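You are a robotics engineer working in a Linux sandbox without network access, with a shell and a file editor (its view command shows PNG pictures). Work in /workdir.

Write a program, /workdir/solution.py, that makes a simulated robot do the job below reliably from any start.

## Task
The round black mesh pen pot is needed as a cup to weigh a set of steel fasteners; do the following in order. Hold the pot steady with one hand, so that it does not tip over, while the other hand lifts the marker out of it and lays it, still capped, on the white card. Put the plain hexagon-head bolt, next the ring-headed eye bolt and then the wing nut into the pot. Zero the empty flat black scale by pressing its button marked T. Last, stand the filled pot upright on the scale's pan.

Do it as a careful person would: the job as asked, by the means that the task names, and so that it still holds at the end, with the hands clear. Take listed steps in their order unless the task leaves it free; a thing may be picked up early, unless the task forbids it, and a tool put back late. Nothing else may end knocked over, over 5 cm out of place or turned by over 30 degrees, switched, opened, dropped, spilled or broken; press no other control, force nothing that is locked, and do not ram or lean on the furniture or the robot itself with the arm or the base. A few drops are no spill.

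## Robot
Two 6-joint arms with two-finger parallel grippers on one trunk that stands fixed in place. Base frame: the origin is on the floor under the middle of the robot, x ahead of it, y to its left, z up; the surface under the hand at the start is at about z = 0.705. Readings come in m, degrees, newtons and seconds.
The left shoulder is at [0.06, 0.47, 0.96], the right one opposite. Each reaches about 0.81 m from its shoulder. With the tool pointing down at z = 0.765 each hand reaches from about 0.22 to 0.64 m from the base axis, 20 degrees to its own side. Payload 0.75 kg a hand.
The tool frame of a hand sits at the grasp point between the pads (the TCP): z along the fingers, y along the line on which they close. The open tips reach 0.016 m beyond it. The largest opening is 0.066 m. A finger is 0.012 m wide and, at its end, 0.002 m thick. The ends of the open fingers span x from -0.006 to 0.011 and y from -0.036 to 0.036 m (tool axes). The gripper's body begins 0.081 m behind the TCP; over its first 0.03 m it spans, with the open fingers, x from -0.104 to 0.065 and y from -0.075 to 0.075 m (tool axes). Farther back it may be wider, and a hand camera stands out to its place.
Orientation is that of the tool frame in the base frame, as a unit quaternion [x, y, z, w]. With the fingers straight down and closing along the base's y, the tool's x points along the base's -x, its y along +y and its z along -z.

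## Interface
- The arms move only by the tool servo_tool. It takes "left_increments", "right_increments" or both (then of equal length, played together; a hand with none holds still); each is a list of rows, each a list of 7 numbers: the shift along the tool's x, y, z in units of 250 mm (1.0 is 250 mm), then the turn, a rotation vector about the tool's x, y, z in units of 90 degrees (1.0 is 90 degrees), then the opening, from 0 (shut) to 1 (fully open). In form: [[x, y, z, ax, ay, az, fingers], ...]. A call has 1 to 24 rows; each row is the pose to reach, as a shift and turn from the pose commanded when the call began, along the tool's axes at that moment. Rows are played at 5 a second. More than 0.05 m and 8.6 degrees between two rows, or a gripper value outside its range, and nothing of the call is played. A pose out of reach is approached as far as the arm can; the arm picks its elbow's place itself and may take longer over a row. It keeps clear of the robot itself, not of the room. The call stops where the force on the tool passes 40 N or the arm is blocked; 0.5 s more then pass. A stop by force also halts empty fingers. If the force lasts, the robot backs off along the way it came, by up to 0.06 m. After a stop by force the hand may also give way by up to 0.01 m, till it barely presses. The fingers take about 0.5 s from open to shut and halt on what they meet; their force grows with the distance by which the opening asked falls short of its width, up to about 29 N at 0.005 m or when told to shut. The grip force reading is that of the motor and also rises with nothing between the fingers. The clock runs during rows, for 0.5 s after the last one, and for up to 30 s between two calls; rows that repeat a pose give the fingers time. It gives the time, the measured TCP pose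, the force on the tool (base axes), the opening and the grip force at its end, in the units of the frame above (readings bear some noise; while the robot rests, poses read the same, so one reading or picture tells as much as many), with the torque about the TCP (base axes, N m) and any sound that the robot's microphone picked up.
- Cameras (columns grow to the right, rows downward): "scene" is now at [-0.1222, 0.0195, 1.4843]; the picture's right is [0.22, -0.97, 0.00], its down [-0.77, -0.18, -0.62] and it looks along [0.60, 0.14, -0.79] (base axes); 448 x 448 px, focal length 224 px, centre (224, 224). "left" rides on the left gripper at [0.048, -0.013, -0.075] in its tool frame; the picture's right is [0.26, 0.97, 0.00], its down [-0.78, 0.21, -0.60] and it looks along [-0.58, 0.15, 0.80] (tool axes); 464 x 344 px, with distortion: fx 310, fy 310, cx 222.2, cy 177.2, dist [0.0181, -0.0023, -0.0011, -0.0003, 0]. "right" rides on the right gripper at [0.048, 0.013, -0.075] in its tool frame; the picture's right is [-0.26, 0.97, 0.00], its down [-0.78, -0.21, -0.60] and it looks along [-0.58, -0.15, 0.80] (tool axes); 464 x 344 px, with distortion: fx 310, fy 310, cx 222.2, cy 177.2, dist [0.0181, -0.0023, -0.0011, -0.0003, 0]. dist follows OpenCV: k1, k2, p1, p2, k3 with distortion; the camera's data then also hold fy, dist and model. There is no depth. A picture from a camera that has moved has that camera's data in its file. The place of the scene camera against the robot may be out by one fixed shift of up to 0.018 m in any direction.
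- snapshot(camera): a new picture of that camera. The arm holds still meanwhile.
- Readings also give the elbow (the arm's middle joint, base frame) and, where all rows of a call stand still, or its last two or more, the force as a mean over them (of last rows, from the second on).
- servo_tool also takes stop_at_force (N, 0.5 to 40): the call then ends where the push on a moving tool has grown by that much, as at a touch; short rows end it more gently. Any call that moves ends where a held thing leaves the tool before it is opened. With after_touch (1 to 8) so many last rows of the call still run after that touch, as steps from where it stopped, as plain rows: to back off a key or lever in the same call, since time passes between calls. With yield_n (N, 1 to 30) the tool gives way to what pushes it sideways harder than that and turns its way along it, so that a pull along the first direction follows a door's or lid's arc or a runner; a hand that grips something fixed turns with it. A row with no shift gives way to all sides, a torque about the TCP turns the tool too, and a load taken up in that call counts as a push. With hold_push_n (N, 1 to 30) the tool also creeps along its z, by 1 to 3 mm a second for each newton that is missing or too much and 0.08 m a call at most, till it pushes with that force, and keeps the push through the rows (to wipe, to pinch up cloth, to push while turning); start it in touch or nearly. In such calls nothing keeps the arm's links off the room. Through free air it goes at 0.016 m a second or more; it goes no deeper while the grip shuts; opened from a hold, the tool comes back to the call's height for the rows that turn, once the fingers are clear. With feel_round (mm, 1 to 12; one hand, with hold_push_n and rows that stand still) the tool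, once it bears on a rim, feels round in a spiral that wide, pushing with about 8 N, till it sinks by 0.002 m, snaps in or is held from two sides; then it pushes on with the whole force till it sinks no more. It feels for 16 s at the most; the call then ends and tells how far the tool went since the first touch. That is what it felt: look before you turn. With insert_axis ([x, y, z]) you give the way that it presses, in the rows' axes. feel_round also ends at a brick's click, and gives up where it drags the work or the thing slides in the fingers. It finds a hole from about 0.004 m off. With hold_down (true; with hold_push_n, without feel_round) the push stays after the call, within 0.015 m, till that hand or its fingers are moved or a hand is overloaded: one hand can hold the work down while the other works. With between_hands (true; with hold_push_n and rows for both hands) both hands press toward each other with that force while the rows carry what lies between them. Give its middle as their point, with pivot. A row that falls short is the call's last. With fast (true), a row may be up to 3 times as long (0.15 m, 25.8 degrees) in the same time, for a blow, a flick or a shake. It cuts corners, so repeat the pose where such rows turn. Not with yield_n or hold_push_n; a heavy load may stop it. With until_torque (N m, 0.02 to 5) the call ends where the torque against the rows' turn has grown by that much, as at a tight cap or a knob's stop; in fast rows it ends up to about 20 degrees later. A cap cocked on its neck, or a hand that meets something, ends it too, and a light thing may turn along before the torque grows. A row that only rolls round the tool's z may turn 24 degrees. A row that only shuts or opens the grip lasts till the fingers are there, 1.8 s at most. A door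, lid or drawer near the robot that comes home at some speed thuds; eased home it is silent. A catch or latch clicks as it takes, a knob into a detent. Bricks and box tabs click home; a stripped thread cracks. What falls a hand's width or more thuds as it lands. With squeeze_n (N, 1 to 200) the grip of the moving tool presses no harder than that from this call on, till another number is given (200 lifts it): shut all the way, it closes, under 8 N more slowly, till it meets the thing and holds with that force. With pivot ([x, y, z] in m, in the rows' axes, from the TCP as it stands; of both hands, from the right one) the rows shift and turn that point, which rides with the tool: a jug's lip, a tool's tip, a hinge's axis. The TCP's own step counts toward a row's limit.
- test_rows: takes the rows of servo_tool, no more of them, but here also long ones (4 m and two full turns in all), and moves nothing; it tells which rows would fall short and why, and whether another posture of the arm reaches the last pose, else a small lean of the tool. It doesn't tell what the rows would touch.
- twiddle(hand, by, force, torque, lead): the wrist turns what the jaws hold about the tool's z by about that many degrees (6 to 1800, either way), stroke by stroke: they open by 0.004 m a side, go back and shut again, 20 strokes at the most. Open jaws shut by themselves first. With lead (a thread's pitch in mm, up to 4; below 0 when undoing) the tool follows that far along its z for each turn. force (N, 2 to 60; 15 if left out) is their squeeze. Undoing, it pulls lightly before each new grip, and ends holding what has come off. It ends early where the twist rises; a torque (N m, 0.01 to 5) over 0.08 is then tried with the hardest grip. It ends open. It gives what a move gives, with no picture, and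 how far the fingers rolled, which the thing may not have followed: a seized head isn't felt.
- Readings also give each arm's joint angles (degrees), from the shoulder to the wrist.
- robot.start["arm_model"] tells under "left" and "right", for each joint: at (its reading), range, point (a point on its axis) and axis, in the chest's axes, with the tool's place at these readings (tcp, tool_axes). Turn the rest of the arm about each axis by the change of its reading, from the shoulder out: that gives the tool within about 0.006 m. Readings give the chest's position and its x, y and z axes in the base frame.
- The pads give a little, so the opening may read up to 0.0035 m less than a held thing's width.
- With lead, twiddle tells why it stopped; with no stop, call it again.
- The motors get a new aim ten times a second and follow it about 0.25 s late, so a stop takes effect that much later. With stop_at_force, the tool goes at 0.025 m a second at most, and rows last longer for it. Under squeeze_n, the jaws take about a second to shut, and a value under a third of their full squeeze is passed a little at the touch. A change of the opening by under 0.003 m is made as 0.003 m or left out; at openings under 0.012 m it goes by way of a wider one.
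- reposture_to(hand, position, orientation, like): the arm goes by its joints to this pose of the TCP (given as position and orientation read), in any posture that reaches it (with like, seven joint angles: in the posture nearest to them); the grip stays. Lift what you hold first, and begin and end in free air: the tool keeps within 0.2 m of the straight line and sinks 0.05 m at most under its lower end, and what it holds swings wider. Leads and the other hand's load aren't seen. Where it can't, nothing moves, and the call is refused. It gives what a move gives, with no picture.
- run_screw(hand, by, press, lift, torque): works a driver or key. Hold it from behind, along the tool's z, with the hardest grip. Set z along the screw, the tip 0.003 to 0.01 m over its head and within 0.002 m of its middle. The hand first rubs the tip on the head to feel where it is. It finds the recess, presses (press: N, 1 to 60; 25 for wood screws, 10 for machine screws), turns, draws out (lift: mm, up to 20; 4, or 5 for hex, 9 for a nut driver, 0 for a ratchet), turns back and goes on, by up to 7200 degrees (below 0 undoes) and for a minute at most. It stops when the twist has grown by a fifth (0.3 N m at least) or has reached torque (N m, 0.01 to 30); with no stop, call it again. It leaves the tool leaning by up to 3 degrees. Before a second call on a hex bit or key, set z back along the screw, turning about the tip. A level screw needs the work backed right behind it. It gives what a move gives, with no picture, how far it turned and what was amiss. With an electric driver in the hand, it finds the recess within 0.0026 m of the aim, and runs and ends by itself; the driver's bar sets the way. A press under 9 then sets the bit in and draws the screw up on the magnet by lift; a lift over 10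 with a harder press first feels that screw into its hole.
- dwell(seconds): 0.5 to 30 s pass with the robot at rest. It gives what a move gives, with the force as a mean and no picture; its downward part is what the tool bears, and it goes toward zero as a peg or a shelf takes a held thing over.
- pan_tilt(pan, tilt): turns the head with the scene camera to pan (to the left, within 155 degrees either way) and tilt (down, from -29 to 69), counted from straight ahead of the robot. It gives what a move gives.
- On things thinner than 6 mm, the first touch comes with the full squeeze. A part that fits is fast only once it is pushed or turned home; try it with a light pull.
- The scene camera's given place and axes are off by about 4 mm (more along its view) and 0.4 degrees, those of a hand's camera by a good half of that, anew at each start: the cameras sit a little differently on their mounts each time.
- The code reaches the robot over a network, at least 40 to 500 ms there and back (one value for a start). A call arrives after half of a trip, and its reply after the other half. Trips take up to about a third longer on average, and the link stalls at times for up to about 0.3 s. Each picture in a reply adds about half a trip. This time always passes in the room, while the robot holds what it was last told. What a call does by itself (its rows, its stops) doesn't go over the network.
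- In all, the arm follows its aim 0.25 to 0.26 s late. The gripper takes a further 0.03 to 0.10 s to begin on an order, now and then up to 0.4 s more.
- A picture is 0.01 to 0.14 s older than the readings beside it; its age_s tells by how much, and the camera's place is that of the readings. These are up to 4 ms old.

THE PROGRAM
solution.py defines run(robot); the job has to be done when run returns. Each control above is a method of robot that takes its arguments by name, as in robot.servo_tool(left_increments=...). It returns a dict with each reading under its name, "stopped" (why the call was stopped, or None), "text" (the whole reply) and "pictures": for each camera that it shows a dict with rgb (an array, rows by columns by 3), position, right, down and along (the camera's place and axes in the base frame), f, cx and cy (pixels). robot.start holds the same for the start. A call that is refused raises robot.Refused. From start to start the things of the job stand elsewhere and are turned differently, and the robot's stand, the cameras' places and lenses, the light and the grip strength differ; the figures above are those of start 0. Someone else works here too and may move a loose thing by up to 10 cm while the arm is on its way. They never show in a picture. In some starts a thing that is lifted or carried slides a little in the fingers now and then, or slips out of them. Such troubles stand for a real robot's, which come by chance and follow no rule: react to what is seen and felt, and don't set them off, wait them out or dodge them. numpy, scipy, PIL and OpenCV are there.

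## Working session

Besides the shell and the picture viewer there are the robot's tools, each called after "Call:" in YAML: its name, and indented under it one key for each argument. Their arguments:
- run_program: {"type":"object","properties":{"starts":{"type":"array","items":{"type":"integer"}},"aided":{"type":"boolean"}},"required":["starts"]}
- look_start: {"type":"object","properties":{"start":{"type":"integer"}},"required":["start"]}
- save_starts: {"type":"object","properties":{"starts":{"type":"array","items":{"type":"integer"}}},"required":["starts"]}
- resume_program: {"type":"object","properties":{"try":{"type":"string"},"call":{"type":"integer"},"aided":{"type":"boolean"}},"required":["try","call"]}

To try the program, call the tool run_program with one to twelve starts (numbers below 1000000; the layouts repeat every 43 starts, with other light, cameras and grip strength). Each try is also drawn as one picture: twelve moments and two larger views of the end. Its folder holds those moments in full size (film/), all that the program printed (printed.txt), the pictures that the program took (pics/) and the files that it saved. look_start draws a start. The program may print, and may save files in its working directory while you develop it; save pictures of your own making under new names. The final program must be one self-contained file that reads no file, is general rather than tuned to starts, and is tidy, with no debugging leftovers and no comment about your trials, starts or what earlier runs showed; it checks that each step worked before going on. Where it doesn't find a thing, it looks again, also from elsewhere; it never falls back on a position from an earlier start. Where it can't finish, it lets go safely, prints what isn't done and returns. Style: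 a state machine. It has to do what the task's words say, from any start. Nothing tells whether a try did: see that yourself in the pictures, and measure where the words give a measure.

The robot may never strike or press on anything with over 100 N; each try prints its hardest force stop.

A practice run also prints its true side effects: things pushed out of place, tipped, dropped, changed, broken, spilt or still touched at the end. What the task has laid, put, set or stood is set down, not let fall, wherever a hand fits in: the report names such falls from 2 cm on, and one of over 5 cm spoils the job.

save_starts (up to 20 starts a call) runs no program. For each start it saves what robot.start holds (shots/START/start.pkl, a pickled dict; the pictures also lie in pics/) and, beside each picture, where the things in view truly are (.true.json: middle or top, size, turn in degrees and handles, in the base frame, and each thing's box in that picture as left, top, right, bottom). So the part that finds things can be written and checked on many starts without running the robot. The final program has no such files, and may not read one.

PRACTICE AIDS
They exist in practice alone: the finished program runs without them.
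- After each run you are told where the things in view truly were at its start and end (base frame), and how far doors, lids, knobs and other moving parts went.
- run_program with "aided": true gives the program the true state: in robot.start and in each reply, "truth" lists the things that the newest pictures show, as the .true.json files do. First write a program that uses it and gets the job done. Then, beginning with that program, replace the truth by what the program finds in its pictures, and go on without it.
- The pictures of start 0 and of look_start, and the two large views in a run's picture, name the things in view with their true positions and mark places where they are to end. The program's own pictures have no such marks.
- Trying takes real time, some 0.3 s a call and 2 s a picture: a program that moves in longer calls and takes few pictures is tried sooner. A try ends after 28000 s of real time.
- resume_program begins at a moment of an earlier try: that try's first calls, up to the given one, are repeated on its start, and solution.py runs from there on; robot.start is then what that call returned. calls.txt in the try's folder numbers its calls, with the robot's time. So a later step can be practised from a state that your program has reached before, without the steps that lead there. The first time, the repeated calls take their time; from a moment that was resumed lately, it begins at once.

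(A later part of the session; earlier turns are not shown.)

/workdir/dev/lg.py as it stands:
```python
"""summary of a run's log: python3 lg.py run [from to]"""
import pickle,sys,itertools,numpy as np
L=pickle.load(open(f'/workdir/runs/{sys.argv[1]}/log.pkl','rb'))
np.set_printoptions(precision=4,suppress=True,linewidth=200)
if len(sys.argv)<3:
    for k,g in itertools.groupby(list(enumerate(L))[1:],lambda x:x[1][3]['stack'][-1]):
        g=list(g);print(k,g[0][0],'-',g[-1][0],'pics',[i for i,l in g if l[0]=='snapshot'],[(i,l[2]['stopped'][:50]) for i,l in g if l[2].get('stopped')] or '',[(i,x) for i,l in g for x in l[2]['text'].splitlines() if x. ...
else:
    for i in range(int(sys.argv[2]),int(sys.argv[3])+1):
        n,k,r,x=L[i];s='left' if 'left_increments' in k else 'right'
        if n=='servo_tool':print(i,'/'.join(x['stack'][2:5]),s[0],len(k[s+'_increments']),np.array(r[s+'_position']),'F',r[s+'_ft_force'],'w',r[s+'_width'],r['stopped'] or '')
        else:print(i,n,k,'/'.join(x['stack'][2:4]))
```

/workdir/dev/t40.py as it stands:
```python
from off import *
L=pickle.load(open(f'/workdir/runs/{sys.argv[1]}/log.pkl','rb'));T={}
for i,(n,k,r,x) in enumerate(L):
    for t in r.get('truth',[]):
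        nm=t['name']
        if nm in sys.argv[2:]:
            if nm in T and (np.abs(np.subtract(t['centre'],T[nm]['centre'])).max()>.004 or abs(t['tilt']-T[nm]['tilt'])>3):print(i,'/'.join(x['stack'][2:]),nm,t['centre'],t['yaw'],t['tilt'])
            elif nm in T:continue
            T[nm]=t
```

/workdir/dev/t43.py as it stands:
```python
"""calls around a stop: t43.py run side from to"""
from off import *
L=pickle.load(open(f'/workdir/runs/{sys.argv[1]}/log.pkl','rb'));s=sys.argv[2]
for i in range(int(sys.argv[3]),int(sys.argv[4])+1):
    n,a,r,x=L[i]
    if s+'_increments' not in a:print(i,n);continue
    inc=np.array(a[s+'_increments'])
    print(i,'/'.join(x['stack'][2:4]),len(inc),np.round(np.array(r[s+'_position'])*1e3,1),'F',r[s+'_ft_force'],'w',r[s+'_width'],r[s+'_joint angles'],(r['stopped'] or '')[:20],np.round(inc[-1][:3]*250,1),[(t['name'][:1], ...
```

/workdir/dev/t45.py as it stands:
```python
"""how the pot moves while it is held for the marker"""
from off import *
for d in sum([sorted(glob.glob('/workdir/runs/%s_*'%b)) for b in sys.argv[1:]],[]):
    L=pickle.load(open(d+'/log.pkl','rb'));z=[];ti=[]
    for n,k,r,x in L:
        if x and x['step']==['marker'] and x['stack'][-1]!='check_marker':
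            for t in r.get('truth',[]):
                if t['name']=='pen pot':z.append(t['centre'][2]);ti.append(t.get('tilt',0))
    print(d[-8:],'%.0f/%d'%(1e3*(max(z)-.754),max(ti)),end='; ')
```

Call:
run_program:
  starts: [217,231,236,253,262,263]
  aided: true

```text
start 217: the program ran to its end; ended at 497 s after 244 calls; force stops 0; side effects: none; picture: runs/023_start217/film.png
truly, at the start (base frame, m): pen pot middle [0.5, -0.1, 0.754], turned -90.0 degrees; marker middle [0.489, -0.1, 0.768], turned -180.0 degrees; test card middle [0.276, -0.151, 0.706], turned 128.0 degrees; bolt middle [0.354, -0.318, 0.714], turned -115.0 degrees; eye bolt middle [0.536, -0.202, 0.709], turned -21.0 degrees; wing nut middle [0.674, -0.153, 0.715], turned 83.0 degrees; parts scale tare button middle [0.384, 0.075, 0.724], slid to -0.0 (shut 0.0, open 0.002); parts scale pan top [0.488, 0.13, 0.723], turned -90.0 degrees; marker cap middle [0.469, -0.1, 0.816], turned -180.0 degrees; parts scale middle [0.47, 0.13, 0.714], turned -90.0 degrees
truly, at the end (base frame, m): pen pot middle [0.487, 0.122, 0.772], turned -94.0 degrees; marker middle [0.276, -0.16, 0.716], turned 9.0 degrees; test card middle [0.277, -0.149, 0.706], turned 128.0 degrees; bolt middle [0.482, 0.125, 0.736], turned -34.0 degrees; eye bolt middle [0.485, 0.123, 0.753], turned -90.0 degrees; wing nut middle [0.463, 0.113, 0.738], turned 117.0 degrees; parts scale tare button middle [0.384, 0.075, 0.724], slid to -0.0 (shut 0.0, open 0.002); parts scale pan top [0.488, 0.13, 0.723], turned -90.0 degrees; scanner power key middle [0.548, -0.361, 0.775], slid to -0.0 (shut 0.0, open 0.002); scanner scan key middle [0.588, -0.361, 0.775], slid to -0.0 (shut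 0.0, open 0.002)
truly, parts that move: parts scale tare button slides from 0 (shut) to 2 (open) mm: -0 at the start, -0 to 2 on the way, -0 at the end; scanner power key slides from 0 (shut) to 2 (open) mm: -0 at the start, -0 to -0 on the way, -0 at the end; scanner scan key slides from 0 (shut) to 2 (open) mm: -0 at the start, -0 to -0 on the way, -0 at the end; laptop space key slides from 0 (shut) to 2 (open) mm: -0 at the start, -0 to -0 on the way, -0 at the end; laptop enter key slides from 0 (shut) to 2 (open) mm: -0 at the start, -0 to -0 on the way, -0 at the end; laptop lid turns from 0 (shut) to 110 (open) degrees: 110.2 at the start, 110.2 to 110.2 on the way, 110.2 at the end; battery latch turns from 0 (shut) to 90 (open) degrees: 0 at the start, 0 to 0 on the way, 0 at the end; laptop power key slides from 0 (shut) to 2 (open) mm: -0 at the start, -0 to -0 on the way, -0 at the end
TAKE_MARKER: the marker is not where it was
PICK_FASTENER: the eye bolt is not seen in its place
The job is done.
calls 245 pics 53 cpu 51 moves 0

start 231: the program ran to its end; ended at 498 s after 241 calls; force stops 0; side effects: none; picture: runs/023_start231/film.png
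truly, at the start (base frame, m): pen pot middle [0.45, -0.05, 0.754], turned -90.0 degrees; marker middle [0.439, -0.05, 0.768], turned -180.0 degrees; test card middle [0.253, -0.034, 0.706], turned -46.0 degrees; bolt middle [0.3, -0.19, 0.714], turned 135.0 degrees; eye bolt middle [0.4, -0.228, 0.709], turned 49.0 degrees; wing nut middle [0.564, -0.065, 0.715], turned 96.0 degrees; parts scale tare button middle [0.334, 0.125, 0.724], slid to -0.0 (shut 0.0, open 0.002); parts scale pan top [0.438, 0.18, 0.723], turned -90.0 degrees; marker cap middle [0.419, -0.05, 0.816], turned -180.0 degrees; parts scale middle [0.42, 0.18, 0.714], turned -90.0 degrees; scanner power key middle [0.498, -0.311, 0.775], slid to -0.0 (shut 0.0, open 0.002); scanner scan key middle [0.538, -0.311, 0.775], slid to -0.0 (shut 0.0, open 0.002)
truly, at the end (base frame, m): pen pot middle [0.442, 0.175, 0.772], turned -87.0 degrees; marker middle [0.245, -0.033, 0.716], turned 46.0 degrees; test card middle [0.247, -0.033, 0.706], turned -46.0 degrees; bolt middle [0.441, 0.179, 0.733], turned 111.0 degrees; eye bolt middle [0.442, 0.176, 0.754], turned -16.0 degrees; wing nut middle [0.423, 0.155, 0.738], turned 152.0 degrees; parts scale tare button middle [0.334, 0.125, 0.724], slid to -0.0 (shut 0.0, open 0.002); parts scale pan top [0.438, 0.18, 0.723], turned -90.0 degrees; lens shutter middle [0.607, -0.476, 0.742], slid to 0.0 (shut 0.0, open 0.034); red scanner panel middle [0.62, -0.351, 0.755], turned -90.0 degrees; parts scale middle [0.42, 0.18, 0.714], turned -90.0 degrees
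truly, parts that move: parts scale tare button slides from 0 (shut) to 2 (open) mm: -0 at the start, -0 to 2 on the way, -0 at the end; scanner power key slides from 0 (shut) to 2 (open) mm: -0 at the start, -0 to -0 on the way, -0 at the end; scanner scan key slides from 0 (shut) to 2 (open) mm: -0 at the start, -0 to -0 on the way, -0 at the end; laptop space key slides from 0 (shut) to 2 (open) mm: -0 at the start, -0 to -0 on the way, -0 at the end; laptop lid turns from 0 (shut) to 110 (open) degrees: 110.2 at the start, 110.2 to 110.2 on the way, 110.2 at the end; battery latch turns from 0 (shut) to 90 (open) degrees: 0 at the start, 0 to 0 on the way, 0 at the end; lens shutter slides from 0 (shut) to 34 (open) mm: 0 at the start, 0 to 0 on the way, 0 at the end
The job is done.
calls 242 pics 53 cpu 55 moves 0

start 236: the program ran to its end; ended at 562 s after 259 calls; force stops 0; side effects: none; picture: runs/023_start236/film.png
truly, at the start (base frame, m): pen pot middle [0.5, 0.1, 0.754], turned -90.0 degrees; marker middle [0.489, 0.1, 0.768], turned -180.0 degrees; test card middle [0.266, 0.172, 0.706], turned 2.0 degrees; eye bolt middle [0.418, -0.125, 0.709], turned -117.0 degrees; wing nut middle [0.583, 0.135, 0.715], turned 127.0 degrees; parts scale pan top [0.488, 0.33, 0.723], turned -90.0 degrees; marker cap middle [0.469, 0.1, 0.816], turned -180.0 degrees; scanner power key middle [0.548, -0.161, 0.775], slid to -0.0 (shut 0.0, open 0.002); scanner scan key middle [0.588, -0.161, 0.775], slid to -0.0 (shut 0.0, open 0.002); parts scale middle [0.47, 0.33, 0.714], turned -90.0 degrees; red scanner panel middle [0.67, -0.201, 0.755], turned -90.0 degrees
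truly, at the end (base frame, m): pen pot middle [0.483, 0.33, 0.772], turned -98.0 degrees; marker middle [0.263, 0.18, 0.716], turned 48.0 degrees; test card middle [0.266, 0.172, 0.706], turned 2.0 degrees; parts scale middle [0.47, 0.33, 0.714], turned -90.0 degrees; marker cap middle [0.3, 0.144, 0.716], turned 48.0 degrees
truly, parts that move: scanner power key slides from 0 (shut) to 2 (open) mm: -0 at the start, -0 to -0 on the way, -0 at the end; scanner scan key slides from 0 (shut) to 2 (open) mm: -0 at the start, -0 to -0 on the way, -0 at the end; parts scale tare button slides from 0 (shut) to 2 (open) mm: -0 at the start, -0 to 2 on the way, -0 at the end; laptop space key slides from 0 (shut) to 2 (open) mm: -0 at the start, -0 to -0 on the way, -0 at the end; laptop enter key slides from 0 (shut) to 2 (open) mm: -0 at the start, -0 to -0 on the way, -0 at the end; laptop lid turns from 0 (shut) to 110 (open) degrees: 110.2 at the start, 110.2 to 110.2 on the way, 110.2 at the end
The job is done.
calls 260 pics 49 cpu 59 moves 1

start 253: the program ran to its end; ended at 635 s after 271 calls; force stops 0; side effects: none; picture: runs/023_start253/film.png
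truly, at the start (base frame, m): pen pot middle [0.45, 0.0, 0.754], turned -90.0 degrees; marker middle [0.439, 0.0, 0.768], turned -180.0 degrees; test card middle [0.287, 0.035, 0.706], turned 152.0 degrees; bolt middle [0.349, -0.179, 0.714], turned 74.0 degrees; eye bolt middle [0.443, -0.132, 0.709], turned -18.0 degrees; wing nut middle [0.532, 0.058, 0.715], turned 166.0 degrees; parts scale tare button middle [0.334, 0.175, 0.724], slid to -0.0 (shut 0.0, open 0.002); parts scale pan top [0.438, 0.23, 0.723], turned -90.0 degrees; marker cap middle [0.419, 0.0, 0.816], turned -180.0 degrees; scanner power key middle [0.498, -0.261, 0.775], slid to -0.0 (shut 0.0, open 0.002); scanner scan key middle [0.538, -0.261, 0.775], slid to -0.0 (shut 0.0, open 0.002); parts scale middle [0.42, 0.23, 0.714], turned -90.0 degrees
truly, at the end (base frame, m): pen pot middle [0.434, 0.23, 0.772], turned -87.0 degrees; marker middle [0.285, 0.037, 0.716], turned 30.0 degrees; test card middle [0.283, 0.031, 0.706], turned 151.0 degrees; parts scale middle [0.42, 0.23, 0.714], turned -90.0 degrees; lens shutter middle [0.607, -0.426, 0.742], slid to 0.0 (shut 0.0, open 0.034)
truly, parts that move: parts scale tare button slides from 0 (shut) to 2 (open) mm: -0 at the start, -0 to 2 on the way, -0 at the end; scanner power key slides from 0 (shut) to 2 (open) mm: -0 at the start, -0 to -0 on the way, -0 at the end; scanner scan key slides from 0 (shut) to 2 (open) mm: -0 at the start, -0 to -0 on the way, -0 at the end; laptop space key slides from 0 (shut) to 2 (open) mm: -0 at the start, -0 to -0 on the way, -0 at the end; laptop enter key slides from 0 (shut) to 2 (open) mm: -0 at the start, -0 to -0 on the way, -0 at the end; laptop lid turns from 0 (shut) to 110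 (open) degrees: 110.2 at the start, 110.2 to 110.2 on the way, 110.2 at the end; battery latch turns from 0 (shut) to 90 (open) degrees: 0 at the start, 0 to 0 on the way, 0 at the end; lens shutter slides from 0 (shut) to 34 (open) mm: 0 at the start, 0 to 0 on the way, 0 at the end
INSERT_FASTENER: the pot is not seen in its place
The job is done.
calls 272 pics 55 cpu 52 moves 0

start 262: the program ran to its end; ended at 509 s after 235 calls; force stops 0; side effects: none; picture: runs/023_start262/film.png
truly, at the start (base frame, m): pen pot middle [0.495, 0.071, 0.754], turned -45.0 degrees; test card middle [0.36, 0.009, 0.706], turned 121.0 degrees; bolt middle [0.502, -0.167, 0.714], turned -59.0 degrees; eye bolt middle [0.603, -0.105, 0.709], turned -87.0 degrees; wing nut middle [0.63, 0.196, 0.715], turned -122.0 degrees; parts scale pan top [0.324, 0.225, 0.723], turned -45.0 degrees; marker cap middle [0.473, 0.049, 0.816], turned -135.0 degrees; parts scale middle [0.311, 0.212, 0.714], turned -45.0 degrees; laptop enter key middle [0.483, 0.496, 0.738], slid to -0.0 (shut 0.0, open 0.002)
truly, at the end (base frame, m): pen pot middle [0.329, 0.224, 0.772], turned -40.0 degrees; marker middle [0.349, 0.009, 0.716], turned -149.0 degrees; test card middle [0.363, 0.011, 0.706], turned 122.0 degrees; parts scale tare button middle [0.289, 0.112, 0.724], slid to -0.0 (shut 0.0, open 0.002); laptop space key middle [0.355, 0.561, 0.738], slid to -0.0 (shut 0.0, open 0.002); laptop middle [0.386, 0.553, 0.725], turned -42.0 degrees; laptop lid middle [0.533, 0.671, 0.872], turned to 110.2 degrees (shut 0.0, open 110.0); parts scale middle [0.311, 0.212, 0.714], turned -45.0 degrees
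truly, parts that move: laptop enter key slides from 0 (shut) to 2 (open) mm: -0 at the start, -0 to -0 on the way, -0 at the end; laptop space key slides from 0 (shut) to 2 (open) mm: -0 at the start, -0 to -0 on the way, -0 at the end; laptop lid turns from 0 (shut) to 110 (open) degrees: 110.2 at the start, 110.2 to 110.2 on the way, 110.2 at the end; parts scale tare button slides from 0 (shut) to 2 (open) mm: -0 at the start, -0 to 2 on the way, -0 at the end; scanner power key slides from 0 (shut) to 2 (open) mm: -0 at the start, -0 to -0 on the way, -0 at the end; scanner scan key slides from 0 (shut) to 2 (open) mm: -0 at the start, -0 to -0 on the way, -0 at the end; battery latch turns from 0 (shut) to 90 (open) degrees: 0 at the start, 0 to 0 on the way, 0 at the end; laptop power key slides from 0 (shut) to 2 (open) mm: -0 at the start, -0 to -0 on the way, -0 at the end
The job is done.
calls 236 pics 46 cpu 41 moves 0

start 263: the program ran to its end; ended at 1085 s after 478 calls; force stops 1, the hardest at 40 N; side effects: none; picture: runs/023_start263/film.png
truly, at the start (base frame, m): pen pot middle [0.45, -0.05, 0.754], turned -90.0 degrees; marker middle [0.439, -0.05, 0.768], turned -180.0 degrees; test card middle [0.258, 0.015, 0.706], turned -90.0 degrees; bolt middle [0.272, -0.291, 0.714], turned -174.0 degrees; eye bolt middle [0.428, -0.15, 0.709], turned 19.0 degrees; wing nut middle [0.619, -0.105, 0.715], turned -55.0 degrees; parts scale tare button middle [0.334, 0.125, 0.724], slid to -0.0 (shut 0.0, open 0.002); parts scale pan top [0.438, 0.18, 0.723], turned -90.0 degrees; marker cap middle [0.419, -0.05, 0.816], turned -180.0 degrees; parts scale middle [0.42, 0.18, 0.714], turned -90.0 degrees; scanner power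 key middle [0.498, -0.311, 0.775], slid to -0.0 (shut 0.0, open 0.002); scanner scan key middle [0.538, -0.311, 0.775], slid to -0.0 (shut 0.0, open 0.002)
truly, at the end (base frame, m): pen pot middle [0.433, 0.178, 0.772], turned -99.0 degrees; marker middle [0.259, 0.008, 0.716], turned -16.0 degrees; test card middle [0.261, 0.012, 0.706], turned -90.0 degrees; parts scale pan top [0.438, 0.18, 0.723], turned -90.0 degrees; scanner power key middle [0.498, -0.311, 0.775], slid to -0.0 (shut 0.0, open 0.002); lens shutter middle [0.607, -0.476, 0.742], slid to 0.0 (shut 0.0, open 0.034); parts scale middle [0.42, 0.18, 0.714], turned -90.0 degrees; red scanner panel middle [0.62, -0.351, 0.755], turned -90.0 degrees
truly, parts that move: parts scale tare button slides from 0 (shut) to 2 (open) mm: -0 at the start, -0 to 2 on the way, -0 at the end; scanner power key slides from 0 (shut) to 2 (open) mm: -0 at the start, -0 to -0 on the way, -0 at the end; scanner scan key slides from 0 (shut) to 2 (open) mm: -0 at the start, -0 to -0 on the way, -0 at the end; laptop space key slides from 0 (shut) to 2 (open) mm: -0 at the start, -0 to -0 on the way, -0 at the end; battery latch turns from 0 (shut) to 90 (open) degrees: 0 at the start, 0 to 0 on the way, 0 at the end; laptop lid turns from 0 (shut) to 110 (open) degrees: 110.2 at the start, 110.2 to 110.2 on the way, 110.2 at the end; laptop enter key slides from 0 (shut) to 2 (open) mm: -0 at the start, -0 to -0 on the way, -0 at the end; lens shutter slides from 0 (shut) to 34 (open) mm: 0 at the start, 0 to 0 on the way, 0 at the end
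PICK_FASTENER: the right arm has stopped: stopped in row 1 (right hand): the force on the tool passed its limit at 40 N (the readings are from after the stop); the commanded pose is now the measured one
INSERT_FASTENER: the pot is not seen in its place
PICK_FASTENER: the right arm has stopped: stopped in row 3 (right hand): the held thing left the tool; the commanded pose is now the measured one
INSERT_FASTENER: the pot is not seen in its place
WEIGH_POT: the left hand met nothing where it came down
WEIGH_POT: the left hand met nothing where it came down
WEIGH_POT: the left hand met nothing where it came down
The job is done.
calls 479 pics 74 cpu 75 moves 1
```

```bash
cd /workdir/dev; python3 t45.py 023; echo; python3 lg.py 023_start263 | cut -c1-170 | tail -n +8; python3 t40.py 023_start263 "pen pot" | awk '{print $1,$2,$(NF-4),$(NF-3),$(NF-2),$(NF-1),$NF}' | cut -c1-120 | sed -n 1,60p
```

```text
start217 1/1; start231 3/4; start236 1/1; start253 1/2; start262 0/1; start263 0/1; 
pick_fastener 89 - 100 pics [91] [(99, 'stopped in row 1 (right hand): the force on the to')] 
carefully 101 - 101 pics []  
find_fastener 102 - 103 pics [103]  
pick_fastener 104 - 114 pics [106]  
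insert_fastener 115 - 120 pics [119, 120]  
carefully 121 - 122 pics []  
insert_fastener 123 - 135 pics [124, 128, 133]  
check_fastener 136 - 137 pics [137]  
find_fastener 138 - 139 pics [139]  
pick_fastener 140 - 155 pics [142] [(155, 'stopped in row 3 (right hand): the held thing left')] 
carefully 156 - 158 pics []  
find_fastener 159 - 162 pics [160, 162]  
move_pot 163 - 193 pics [167]  
find_fastener 194 - 200 pics [197, 200]  
pick_fastener 201 - 212 pics [204]  
insert_fastener 213 - 216 pics [215, 216]  
carefully 217 - 219 pics []  
insert_fastener 220 - 235 pics [221, 225, 226, 232]  
check_fastener 236 - 239 pics [239]  
find_fastener 240 - 242 pics [242]  
pick_fastener 243 - 258 pics [245]  
insert_fastener 259 - 271 pics [262, 268]  
check_fastener 272 - 275 pics [275]  
zero_scale 276 - 289 pics [277, 283]  [(287, 'heard: click')]
weigh_pot 290 - 324 pics [291, 297, 318]  
carefully 325 - 337 pics []  
check_pot 338 - 341 pics [339, 341]  
weigh_pot 342 - 372 pics [343, 346, 367]  
carefully 373 - 384 pics []  
check_pot 385 - 388 pics [386, 388]  
weigh_pot 389 - 420 pics [390, 396, 415]  
carefully 421 - 432 pics []  
check_pot 433 - 436 pics [434, 436]  
weigh_pot 437 - 473 pics [438, 445, 464]  
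check_pot 474 - 475 pics [475]  
check_marker 476 - 477 pics [477]  
leave 478 - 478 pics []  
49 grip/pinch/hold_pot [0.455, -0.047, 0.754] -91.0 0
87 route/go/look_at/search/find_fastener [0.507, -0.057, 0.754] -91.0 0
134 release/insert_fastener [0.509, -0.053, 0.754] -89.0 0
178 carry_pot/move_pot [0.504, -0.059, 0.779] -90.0 1
179 carry_pot/move_pot [0.509, -0.054, 0.794] -90.0 1
180 carry_pot/move_pot [0.511, -0.052, 0.801] -90.0 2
181 carry_pot/move_pot [0.504, 0.001, 0.797] -91.0 2
183 carry_pot/move_pot [0.504, 0.004, 0.801] -91.0 2
185 lower/set_down/carry_pot/move_pot [0.502, 0.003, 0.767] -90.0 2
187 lower/set_down/carry_pot/move_pot [0.5, 0.002, 0.755] -90.0 2
190 set_down/carry_pot/move_pot [0.504, 0.005, 0.755] -90.0 1
307 grip/pinch/carry_pot/weigh_pot [0.498, 0.011, 0.754] -83.0 0
311 carry_pot/weigh_pot [0.496, 0.012, 0.769] -91.0 8
312 carry_pot/weigh_pot [0.501, 0.005, 0.794] -91.0 10
313 carry_pot/weigh_pot [0.501, 0.004, 0.802] -91.0 10
314 carry_pot/weigh_pot [0.438, 0.173, 0.826] -93.0 17
315 carry_pot/weigh_pot [0.436, 0.177, 0.81] -92.0 16
319 lower/set_down/carry_pot/weigh_pot [0.438, 0.174, 0.799] -92.0 16
321 lower/set_down/carry_pot/weigh_pot [0.439, 0.174, 0.791] -92.0 16
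322 lower/set_down/carry_pot/weigh_pot [0.439, 0.175, 0.781] -92.0 16
326 put_back/recover/carefully [0.505, 0.011, 0.784] -91.0 11
327 put_back/recover/carefully [0.5, 0.007, 0.784] -91.0 11
328 put_back/recover/carefully [0.501, 0.003, 0.788] -91.0 11
329 put_back/recover/carefully [0.502, 0.001, 0.799] -91.0 12
330 lower/set_down/put_back/recover/carefully [0.499, 0.004, 0.76] -91.0 11
332 lower/set_down/put_back/recover/carefully [0.503, 0.001, 0.761] -92.0 13
335 release/set_down/put_back/recover/carefully [0.497, -0.001, 0.757] -106.0 5
336 set_down/put_back/recover/carefully [0.493, 0.006, 0.754] -107.0 0
356 grip/pinch/carry_pot/weigh_pot [0.488, 0.012, 0.754] -97.0 0
360 carry_pot/weigh_pot [0.481, 0.019, 0.768] -98.0 2
361 carry_pot/weigh_pot [0.487, 0.012, 0.794] -98.0 1
362 carry_pot/weigh_pot [0.49, 0.011, 0.801] -98.0 2
363 carry_pot/weigh_pot [0.429, 0.182, 0.828] -98.0 5
364 carry_pot/weigh_pot [0.426, 0.184, 0.811] -98.0 2
366 carry_pot/weigh_pot [0.43, 0.179, 0.817] -99.0 3
368 lower/set_down/carry_pot/weigh_pot [0.432, 0.178, 0.803] -98.0 3
371 lower/set_down/carry_pot/weigh_pot [0.428, 0.179, 0.789] -98.0 3
372 lower/set_down/carry_pot/weigh_pot [0.427, 0.182, 0.778] -98.0 2
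374 put_back/recover/carefully [0.492, 0.014, 0.787] -98.0 1
375 put_back/recover/carefully [0.487, 0.013, 0.785] -98.0 1
377 put_back/recover/carefully [0.488, 0.012, 0.796] -98.0 2
378 lower/set_down/put_back/recover/carefully [0.484, 0.016, 0.754] -98.0 1
380 lower/set_down/put_back/recover/carefully [0.488, 0.011, 0.755] -98.0 1
406 grip/pinch/carry_pot/weigh_pot [0.484, 0.015, 0.754] -91.0 0
408 carry_pot/weigh_pot [0.477, 0.022, 0.768] -92.0 2
409 carry_pot/weigh_pot [0.483, 0.016, 0.793] -92.0 1
410 carry_pot/weigh_pot [0.484, 0.013, 0.803] -92.0 2
411 carry_pot/weigh_pot [0.433, 0.181, 0.825] -91.0 4
412 carry_pot/weigh_pot [0.43, 0.185, 0.808] -91.0 2
413 carry_pot/weigh_pot [0.434, 0.181, 0.814] -91.0 3
416 lower/set_down/carry_pot/weigh_pot [0.436, 0.182, 0.798] -91.0 3
418 lower/set_down/carry_pot/weigh_pot [0.434, 0.183, 0.786] -91.0 3
419 lower/set_down/carry_pot/weigh_pot [0.431, 0.183, 0.776] -91.0 2
420 lower/set_down/carry_pot/weigh_pot [0.435, 0.18, 0.774] -91.0 3
422 put_back/recover/carefully [0.484, 0.019, 0.784] -92.0 0
423 put_back/recover/carefully [0.483, 0.017, 0.789] -92.0 0
426 lower/set_down/put_back/recover/carefully [0.479, 0.016, 0.754] -92.0 0
455 grip/pinch/carry_pot/weigh_pot [0.475, 0.019, 0.754] -100.0 0
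457 carry_pot/weigh_pot [0.473, 0.026, 0.755] -99.0 2
458 carry_pot/weigh_pot [0.477, 0.022, 0.771] -99.0 2
```

```bash
cd /workdir/dev; python3 t43.py 023_start263 left 343 372 "pen pot" | awk '{$1=$1};1' | sed 's/\[[-0-9., ]*\] *\[[-0-9. ]*\] \[(/[(/' | cut -c1-170; python3 t43.py 023_start263 right 92 100 "bolt" | cut -c1-220
```

```text
343 snapshot
344 route/go 5 [464.5 -2.4 876.9] F [-20.5, 23.7, -3.0] w 0.028 [('p', [0.493, 0.006, 0.754], 0)]
345 approach/pinch 5 [459.4 1.7 843.9] F [8.1, -7.2, 4.9] w 0.028 [('p', [0.493, 0.006, 0.754], 0)]
346 snapshot
347 pinch/carry_pot 5 [453.6 0.5 806.4] F [5.5, -4.6, 5.2] w 0.028 [('p', [0.493, 0.006, 0.754], 0)]
348 pinch/carry_pot 3 [453.1 0.6 805.4] F [4.0, -4.3, -1.9] w 0.028 [('p', [0.493, 0.006, 0.754], 0)]
349 pinch/carry_pot 3 [454.4 1.8 805.5] F [7.1, -8.4, -6.8] w 0.028 [('p', [0.493, 0.006, 0.754], 0)]
350 pinch/carry_pot 3 [457.4 -1.1 821.1] F [11.2, -12.2, -5.0] w 0.028 [('p', [0.493, 0.006, 0.754], 0)]
351 pinch/carry_pot 11 [454.5 2.4 777.2] F [3.7, -4.8, 5.1] w 0.028 [('p', [0.493, 0.006, 0.754], 0)]
352 pinch/carry_pot 4 [454. 2.5 776.7] F [-12.8, 12.5, -1.1] w 0.028 [('p', [0.493, 0.006, 0.754], 0)]
353 pinch/carry_pot 4 [454. 1.9 777.1] F [13.7, -15.0, -5.0] w 0.028 [('p', [0.493, 0.006, 0.754], 0)]
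354 pinch/carry_pot 4 [457.4 0.3 788. ] F [11.9, -13.5, -6.3] w 0.028 [('p', [0.493, 0.006, 0.754], 0)]
355 pinch/carry_pot 6 [454.2 2.4 774. ] F [-1.6, 2.8, 5.2] w 0.028 [('p', [0.493, 0.006, 0.754], 0)]
356 grip/pinch 4 [454.2 2.9 772.9] F [-2.9, 3.7, 4.6] w 0.007 [('p', [0.488, 0.012, 0.754], 0)]
357 grip/pinch 4 [454.2 2.9 772.9] F [-2.7, 3.5, 4.6] w 0.007 [('p', [0.488, 0.012, 0.754], 0)]
358 grip/pinch 4 [454.2 3.1 772.5] F [-3.3, 2.3, 3.7] w 0.012 [('p', [0.488, 0.012, 0.754], 0)]
359 grip/pinch 4 [454.2 3.2 772.3] F [-3.5, 2.7, 3.9] w 0.0064 [('p', [0.488, 0.012, 0.754], 0)]
360 carry_pot/weigh_pot 8 [447.7 9.9 786.5] F [-3.4, 3.5, -10.3] w 0.0062 [('p', [0.481, 0.019, 0.768], 2)]
361 carry_pot/weigh_pot 6 [453.3 4.3 811.7] F [10.2, -11.7, -7.5] w 0.0062 [('p', [0.487, 0.012, 0.794], 1)]
362 carry_pot/weigh_pot 3 [455.4 2.4 818.2] F [13.4, -14.6, -7.0] w 0.0062 [('p', [0.49, 0.011, 0.801], 2)]
363 carry_pot/weigh_pot 18 [392.3 175. 844.1] F [13.3, -10.1, -5.3] w 0.0062 [('p', [0.429, 0.182, 0.828], 5)]
364 carry_pot/weigh_pot 5 [389.8 176.7 828.8] F [-10.7, 9.3, -0.7] w 0.0062 [('p', [0.426, 0.184, 0.811], 2)]
365 carry_pot/weigh_pot 4 [393.1 173.5 832.5] F [-5.3, 6.0, -6.3] w 0.0062 [('p', [0.429, 0.181, 0.815], 2)]
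366 carry_pot/weigh_pot 3 [394.2 171.6 834.4] F [-3.9, 2.6, -8.5] w 0.0062 [('p', [0.43, 0.179, 0.817], 3)]
367 snapshot
368 lower/set_down 5 [395.9 170.5 820.9] F [-0.6, 0.8, 2.9] w 0.0062 [('p', [0.432, 0.178, 0.803], 3)]
369 lower/set_down 3 [395.8 170.1 820.6] F [8.4, -4.2, -3.1] w 0.0062 [('p', [0.432, 0.177, 0.803], 3)]
370 lower/set_down 3 [394.5 171. 817.8] F [9.5, -6.2, -2.0] w 0.0062 [('p', [0.431, 0.178, 0.8], 3)]
371 lower/set_down 4 [391.7 171.8 807. ] F [2.9, -2.9, 3.5] w 0.0062 [('p', [0.428, 0.179, 0.789], 3)]
372 lower/set_down 3 [390.4 173.7 795.9] F [-9.0, 6.3, 2.7] w 0.0062 [('p', [0.427, 0.182, 0.778], 2)]
92 lower/pick 5 [ 269.4 -291.5  728.3] F [-1.9, -2.3, 8.0] w 0.0276 [36.7, 26.6, 0.0, 130.5, 9.7, 32.0, 18.0]  [-4.2 -0.8 27.6] [('b', [0.272, -0.291, 0.714], 0)]
93 lower/pick 3 [ 270.6 -289.9  728.1] F [-8.4, -6.4, 5.9] w 0.0276 [36.9, 26.8, 0.0, 130.0, 9.7, 32.2, 18.0]  [-2.2  2.  -0.6] [('b', [0.272, -0.291, 0.714], 0)]
94 lower/pick 3 [ 270.  -289.6  725.3] F [-6.2, -6.7, 7.7] w 0.0276 [37.0, 27.5, 0.0, 129.7, 9.8, 32.1, 18.0]  [-1.9  1.1  2.7] [('b', [0.272, -0.291, 0.714], 0)]
95 lower/pick 3 [ 272.5 -286.7  722.4] F [-7.1, -4.7, 7.4] w 0.0276 [37.0, 28.1, 0.0, 129.5, 10.5, 31.1, 17.9]  [-2.4  0.7  2.6] [('b', [0.272, -0.291, 0.714], 0)]
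96 lower/pick 3 [ 272.5 -286.8  720.9] F [-9.6, -6.2, 9.4] w 0.0276 [36.9, 28.6, 0.0, 129.2, 10.5, 31.2, 17.7]  [ 0.5 -1.8  3.1] [('b', [0.272, -0.291, 0.714], 0)]
97 lower/pick 3 [ 272.6 -286.8  720.7] F [-3.8, -1.0, 20.7] w 0.0276 [37.0, 28.6, 0.0, 129.2, 10.4, 31.2, 17.6]  [ 0.5 -1.6  3.1] [('b', [0.272, -0.291, 0.714], 0)]
98 pick/pick_fastener 2 [ 272.6 -286.8  720.8] F [-7.6, -3.5, 12.4] w 0.0278 [37.0, 28.6, 0.0, 129.1, 10.2, 31.2, 17.7]  [-0.7  1.6 -2.9] [('b', [0.272, -0.291, 0.714], 0)]
99 grip/pick 4 [ 272.  -286.   720.8] F [-2.6, -2.7, 0.5] w 0.0084 [37.2, 28.6, 0.0, 129.1, 10.4, 31.4, 17.7] stopped in row 1 (ri [ 0. -0.  0.] [('b', [0.272, -0.288, 0.714], 3)]
100 grip/pick 4 [ 272.3 -286.3  720.8] F [-2.5, -2.3, -0.2] w 0.0284 [37.1, 28.6, 0.0, 129.0, 10.2, 31.4, 17.9]  [ 0. -0.  0.] [('b', [0.272, -0.288, 0.714], 0)]
```

```bash
cd /workdir; wc -l parts/*; cat parts/p6_motion.py
```

```text
   254 parts/p1_geometry.py
   338 parts/p2_views.py
    66 parts/p3_calibration.py
   134 parts/p4a_fasteners.py
   104 parts/p4b_marker.py
   164 parts/p5a_bench.py
   359 parts/p5b_plans.py
   220 parts/p6_motion.py
   303 parts/p7_worker.py
   418 parts/p8_job.py
  2360 total
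# ---------------------------------------------------------------------------------------------
# Moving
# ---------------------------------------------------------------------------------------------

STEP = 0.003
GENTLE_SQUEEZE, FULL_SQUEEZE = 6, 200
FIRM_GRIP = 16   # newtons that the full squeeze has to reach
GRIP_WIDTHS = {"pot": (0.001, 0.015), "marker": (0.012, 0.024), "bolt": (0.005, 0.021), "eye bolt": (0.003, 0.012),
               "wing nut": (0.001, 0.022)}


class Arm:
    """One arm, moved in true coordinates: readings are corrected by the learnt joint offsets.

    The soft joints rest off their command. That difference (the lead) is kept through a move and
    trimmed by the readings afterwards.
    """

    def __init__(self, body, side):
        self.body, self.side = body, side
        self.camera = Camera(side)
        self.command = self.read_pose()
        self.order = self.width        # the opening that was last asked for
        self.held = None               # the name of what the fingers hold
        self.load = NO_LOAD            # and its corners, in the tool frame
        self.rest = None               # a pose in which that thing would stand or lie safely
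        self.way_out = None            # a pose in free air that the hand can slide back to
        self.stops = []                # postures in which the arm has been stopped; plans avoid them

    def reading(self, name):
        return self.body.readings[f"{self.side}_{name}"]

    def read_pose(self):
        return np.array(self.reading("position")), Rotation.from_quat(self.reading("orientation")).as_matrix()

    @property
    def width(self):
        return float(self.reading("width"))

    @property
    def offsets(self):
        return self.camera.errors[:6]

    @property
    def q(self):
        return inverse(self.side, *self.read_pose()) + self.offsets

    @property
    def pose(self):
        return forward(self.side, self.q)

    @property
    def fingertips(self):
        p, R = self.pose
        return p + R @ FINGER_END

    @property
    def lead(self):
        return inverse(self.side, *self.command) + self.offsets - self.q

    def points(self):
        return np.vstack([hand_points(max(self.width, self.order)), self.load])

    def obstacles(self):
        return arm_obstacles(self.side, self.q, self.width)

    def play(self, path, speed, rest=2, patience=2, **options):
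        """Command the joint angles of a path, in rows of at most `speed` metres.

        A stretched arm goes slowly, and more slowly still once its own friction has stopped it.
        """
        corners = [inverse(self.side, *self.command)] + [q - self.offsets for q in path]
        fine = np.vstack(corners[:1] + [np.linspace(a, b, 2 + int(np.abs(b - a).max() / (0.25 * DEG)))[1:]
                                        for a, b in zip(corners, corners[1:])])
        fine[:, 2] = np.maximum(fine[:, 2], UPPER_BEND + 8 * DEG)
        p, R = forward(self.side, fine)
        effort = np.cumsum(np.max([np.linalg.norm(np.diff(p, axis=0), axis=1) / speed,
                                   Rotation.from_matrix(flip(R[:-1]) @ R[1:]).magnitude() / (7.5 * DEG),
                                   np.abs(np.diff(np.minimum(fine[:, 2], STRETCHED))) / ((0.5 + patience) * DEG)], 0))
        marks = np.linspace(0, effort[-1], int(effort[-1]) + 2)[1:]
        rows = list(np.minimum(np.searchsorted(effort, marks), len(effort) - 1) + 1) + [-1] * rest
        while rows:
            batch, rows = rows[:24], rows[24:]
            p0, R0 = self.command
            increments = [[*map(float, (p[i] - p0) @ R0 / 0.25), *map(float, spin_of(R0.T @ R[i]) / (90 * DEG)),
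                           float(np.clip(self.order / FULL_OPENING, 0, 1))] for i in batch]
            reply = self.body.call("servo_tool", **{f"{self.side}_increments": increments}, **options)
            self.command = p[batch[-1]], R[batch[-1]]
            if reply["stopped"] or f"{self.side} hand out of reach" in reply["text"]:
                self.command = self.read_pose()
                reason = reply["stopped"] or "out of reach"
                if not patience or "force" not in reason or self.q[2] > STRETCHED:
                    self.stops += [self.q] * ("held thing" not in reason)
                    raise Setback(f"the {self.side} arm has stopped: {reason}")
                ahead = fine[travel(fine + self.offsets, self.q).argmin():] + self.offsets
                return self.play(ahead, speed / 2, rest, patience - 1, **options)

    def lead_toward(self, q):
        """The lead for a move to q: the shoulder starts only once its slack is taken up."""
        lead, change = self.lead, q[1] - self.q[1]
        if change > 0.1 * DEG:
            lead[1] = max(lead[1], 0.3 * DEG)
        elif change < -0.1 * DEG:
            lead[1] = min(lead[1], -1.2 * DEG)
        return lead

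    def swing(self, path):
        """Move by the joints through the given postures."""
        self.play([q - (0, 0.5 * DEG, 0, 0, 0, 0) for q in path], 0.035)

    def slide(self, p, R, speed=0.015, within=0.003, tries=3):
        """Move in a straight line, then trim until the hand is within that distance."""
        p0, R0 = self.pose
        t = np.linspace(0, 1, 9)[1:, None]
        path = inverse(self.side, p0 + t * (p - p0), R0 @ spin(t * spin_of(R0.T @ R)))
        goal = path[-1]
        if np.abs(np.diff(np.vstack([self.q, path]), axis=0)).max() > 40 * DEG:
            raise Setback(f"the {self.side} wrist cannot follow a straight line here")
        self.play(path + self.lead_toward(goal), speed)
        for _ in range(tries):
            if np.linalg.norm(self.pose[0] - p) < within:
                break
            self.play([self.q + 0.8 * (goal - self.q) + self.lead_toward(goal)], speed)

    def lower(self, p, R, above=0.008, below=0.008, ease=0.0, until=None):
        """Come down in small steps onto something that is expected in this pose, and rest on it.

        The command is left `ease` higher than where the hand came to bear. A sound may end the move
        sooner. Gives the height of the hand over that pose.
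        """
        self.slide(p + above * UP, R, speed=0.01, tries=1)
        stalls, free_lead = 0, self.lead
        for _ in range(int((above + below) / STEP) + 6):
            height = self.pose[0][2] - p[2]
            if height < -below:
                break
            self.slide(p + (height - STEP) * UP, R, tries=0)
            if until and self.body.heard(until):
                return self.pose[0][2] - p[2]
            if height - (self.pose[0][2] - p[2]) > STEP / 3:
                stalls, free_lead = 0, self.lead
            elif (stalls := stalls + 1) > (height > STEP):
                self.play([inverse(self.side, self.pose[0] + ease * UP, R) + free_lead], 0.01, rest=1)
                return self.pose[0][2] - p[2]
        raise Setback(f"the {self.side} hand met nothing where it came down")

    def settle(self):
        """Take back the shoulder's lead, so that the hand cannot creep upward while it waits."""
        self.play([self.q + self.lead * (1, 0, 1, 1, 1, 1)], 0.01, rest=1)

    def push_down(self, depth):
        p, R = forward(self.side, self.q + self.lead)
        self.play([inverse(self.side, p - depth * UP, R)], 0.01, rest=1)

    def rise(self):
        """Go back to free air."""
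        if self.way_out:
            way_out, self.way_out = self.way_out, None
            self.slide(*way_out, within=0.015, tries=2)

    def set_fingers(self, opening, **options):
        self.order = float(np.clip(opening, 0, FULL_OPENING))
        self.play([self.q + self.lead], 0.01, rest=3, **options)

    def grip(self, name, squeezes=(FULL_SQUEEZE,)):
        """Shut the fingers on a thing, with one squeeze after the other, and anew if they stay slack.

        Their width then has to fit the thing. If anything is amiss they open again.
        """
        opening = self.order
        try:
            for squeeze in squeezes:
                self.set_fingers(0, squeeze_n=squeeze)
            for _ in range(2):
                if self.fits(name) and self.reading("gripper_force") < min(0.6 * squeezes[-1], FIRM_GRIP):
                    self.set_fingers(self.width + 0.005)
                    self.set_fingers(0)
            if not self.fits(name):
                raise Setback(f"the {self.side} hand did not get hold of the {name}")
        except Setback:
            self.set_fingers(opening, squeeze_n=FULL_SQUEEZE)
            raise
        self.held, self.rest = name, self.pose

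    def fits(self, name):
        return GRIP_WIDTHS[name][0] < self.width < GRIP_WIDTHS[name][1]

    def check_hold(self):
        if not self.fits(self.held):
            raise Setback(f"the {self.held} has slipped out of the {self.side} hand")

    def release(self, wider):
        self.held, self.load = None, NO_LOAD
        self.set_fingers(self.width + wider, squeeze_n=FULL_SQUEEZE)


class Body:
    """The robot with its latest readings."""

    def __init__(self, robot):
        self.robot = robot
        self.readings = dict(robot.start)
        self.sounds = []
        self.arms = {side: Arm(self, side) for side in SIDES}
        self.cameras = {"scene": Camera("scene"), **{side: arm.camera for side, arm in self.arms.items()}}

    def call(self, control, **arguments):
        reply = getattr(self.robot, control)(**arguments)
        self.readings.update(reply)
        self.sounds += [line for line in reply["text"].splitlines() if line.startswith("heard")]
        return reply

    def look(self, name):
        return View(self.cameras[name], self.call("snapshot", camera=name)["pictures"][name], self.arms)

    def heard(self, sound):
        return any(sound in line for line in self.sounds)

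    def other(self, arm):
        return self.arms[SIDES[1 - SIDES.index(arm.side)]]
```

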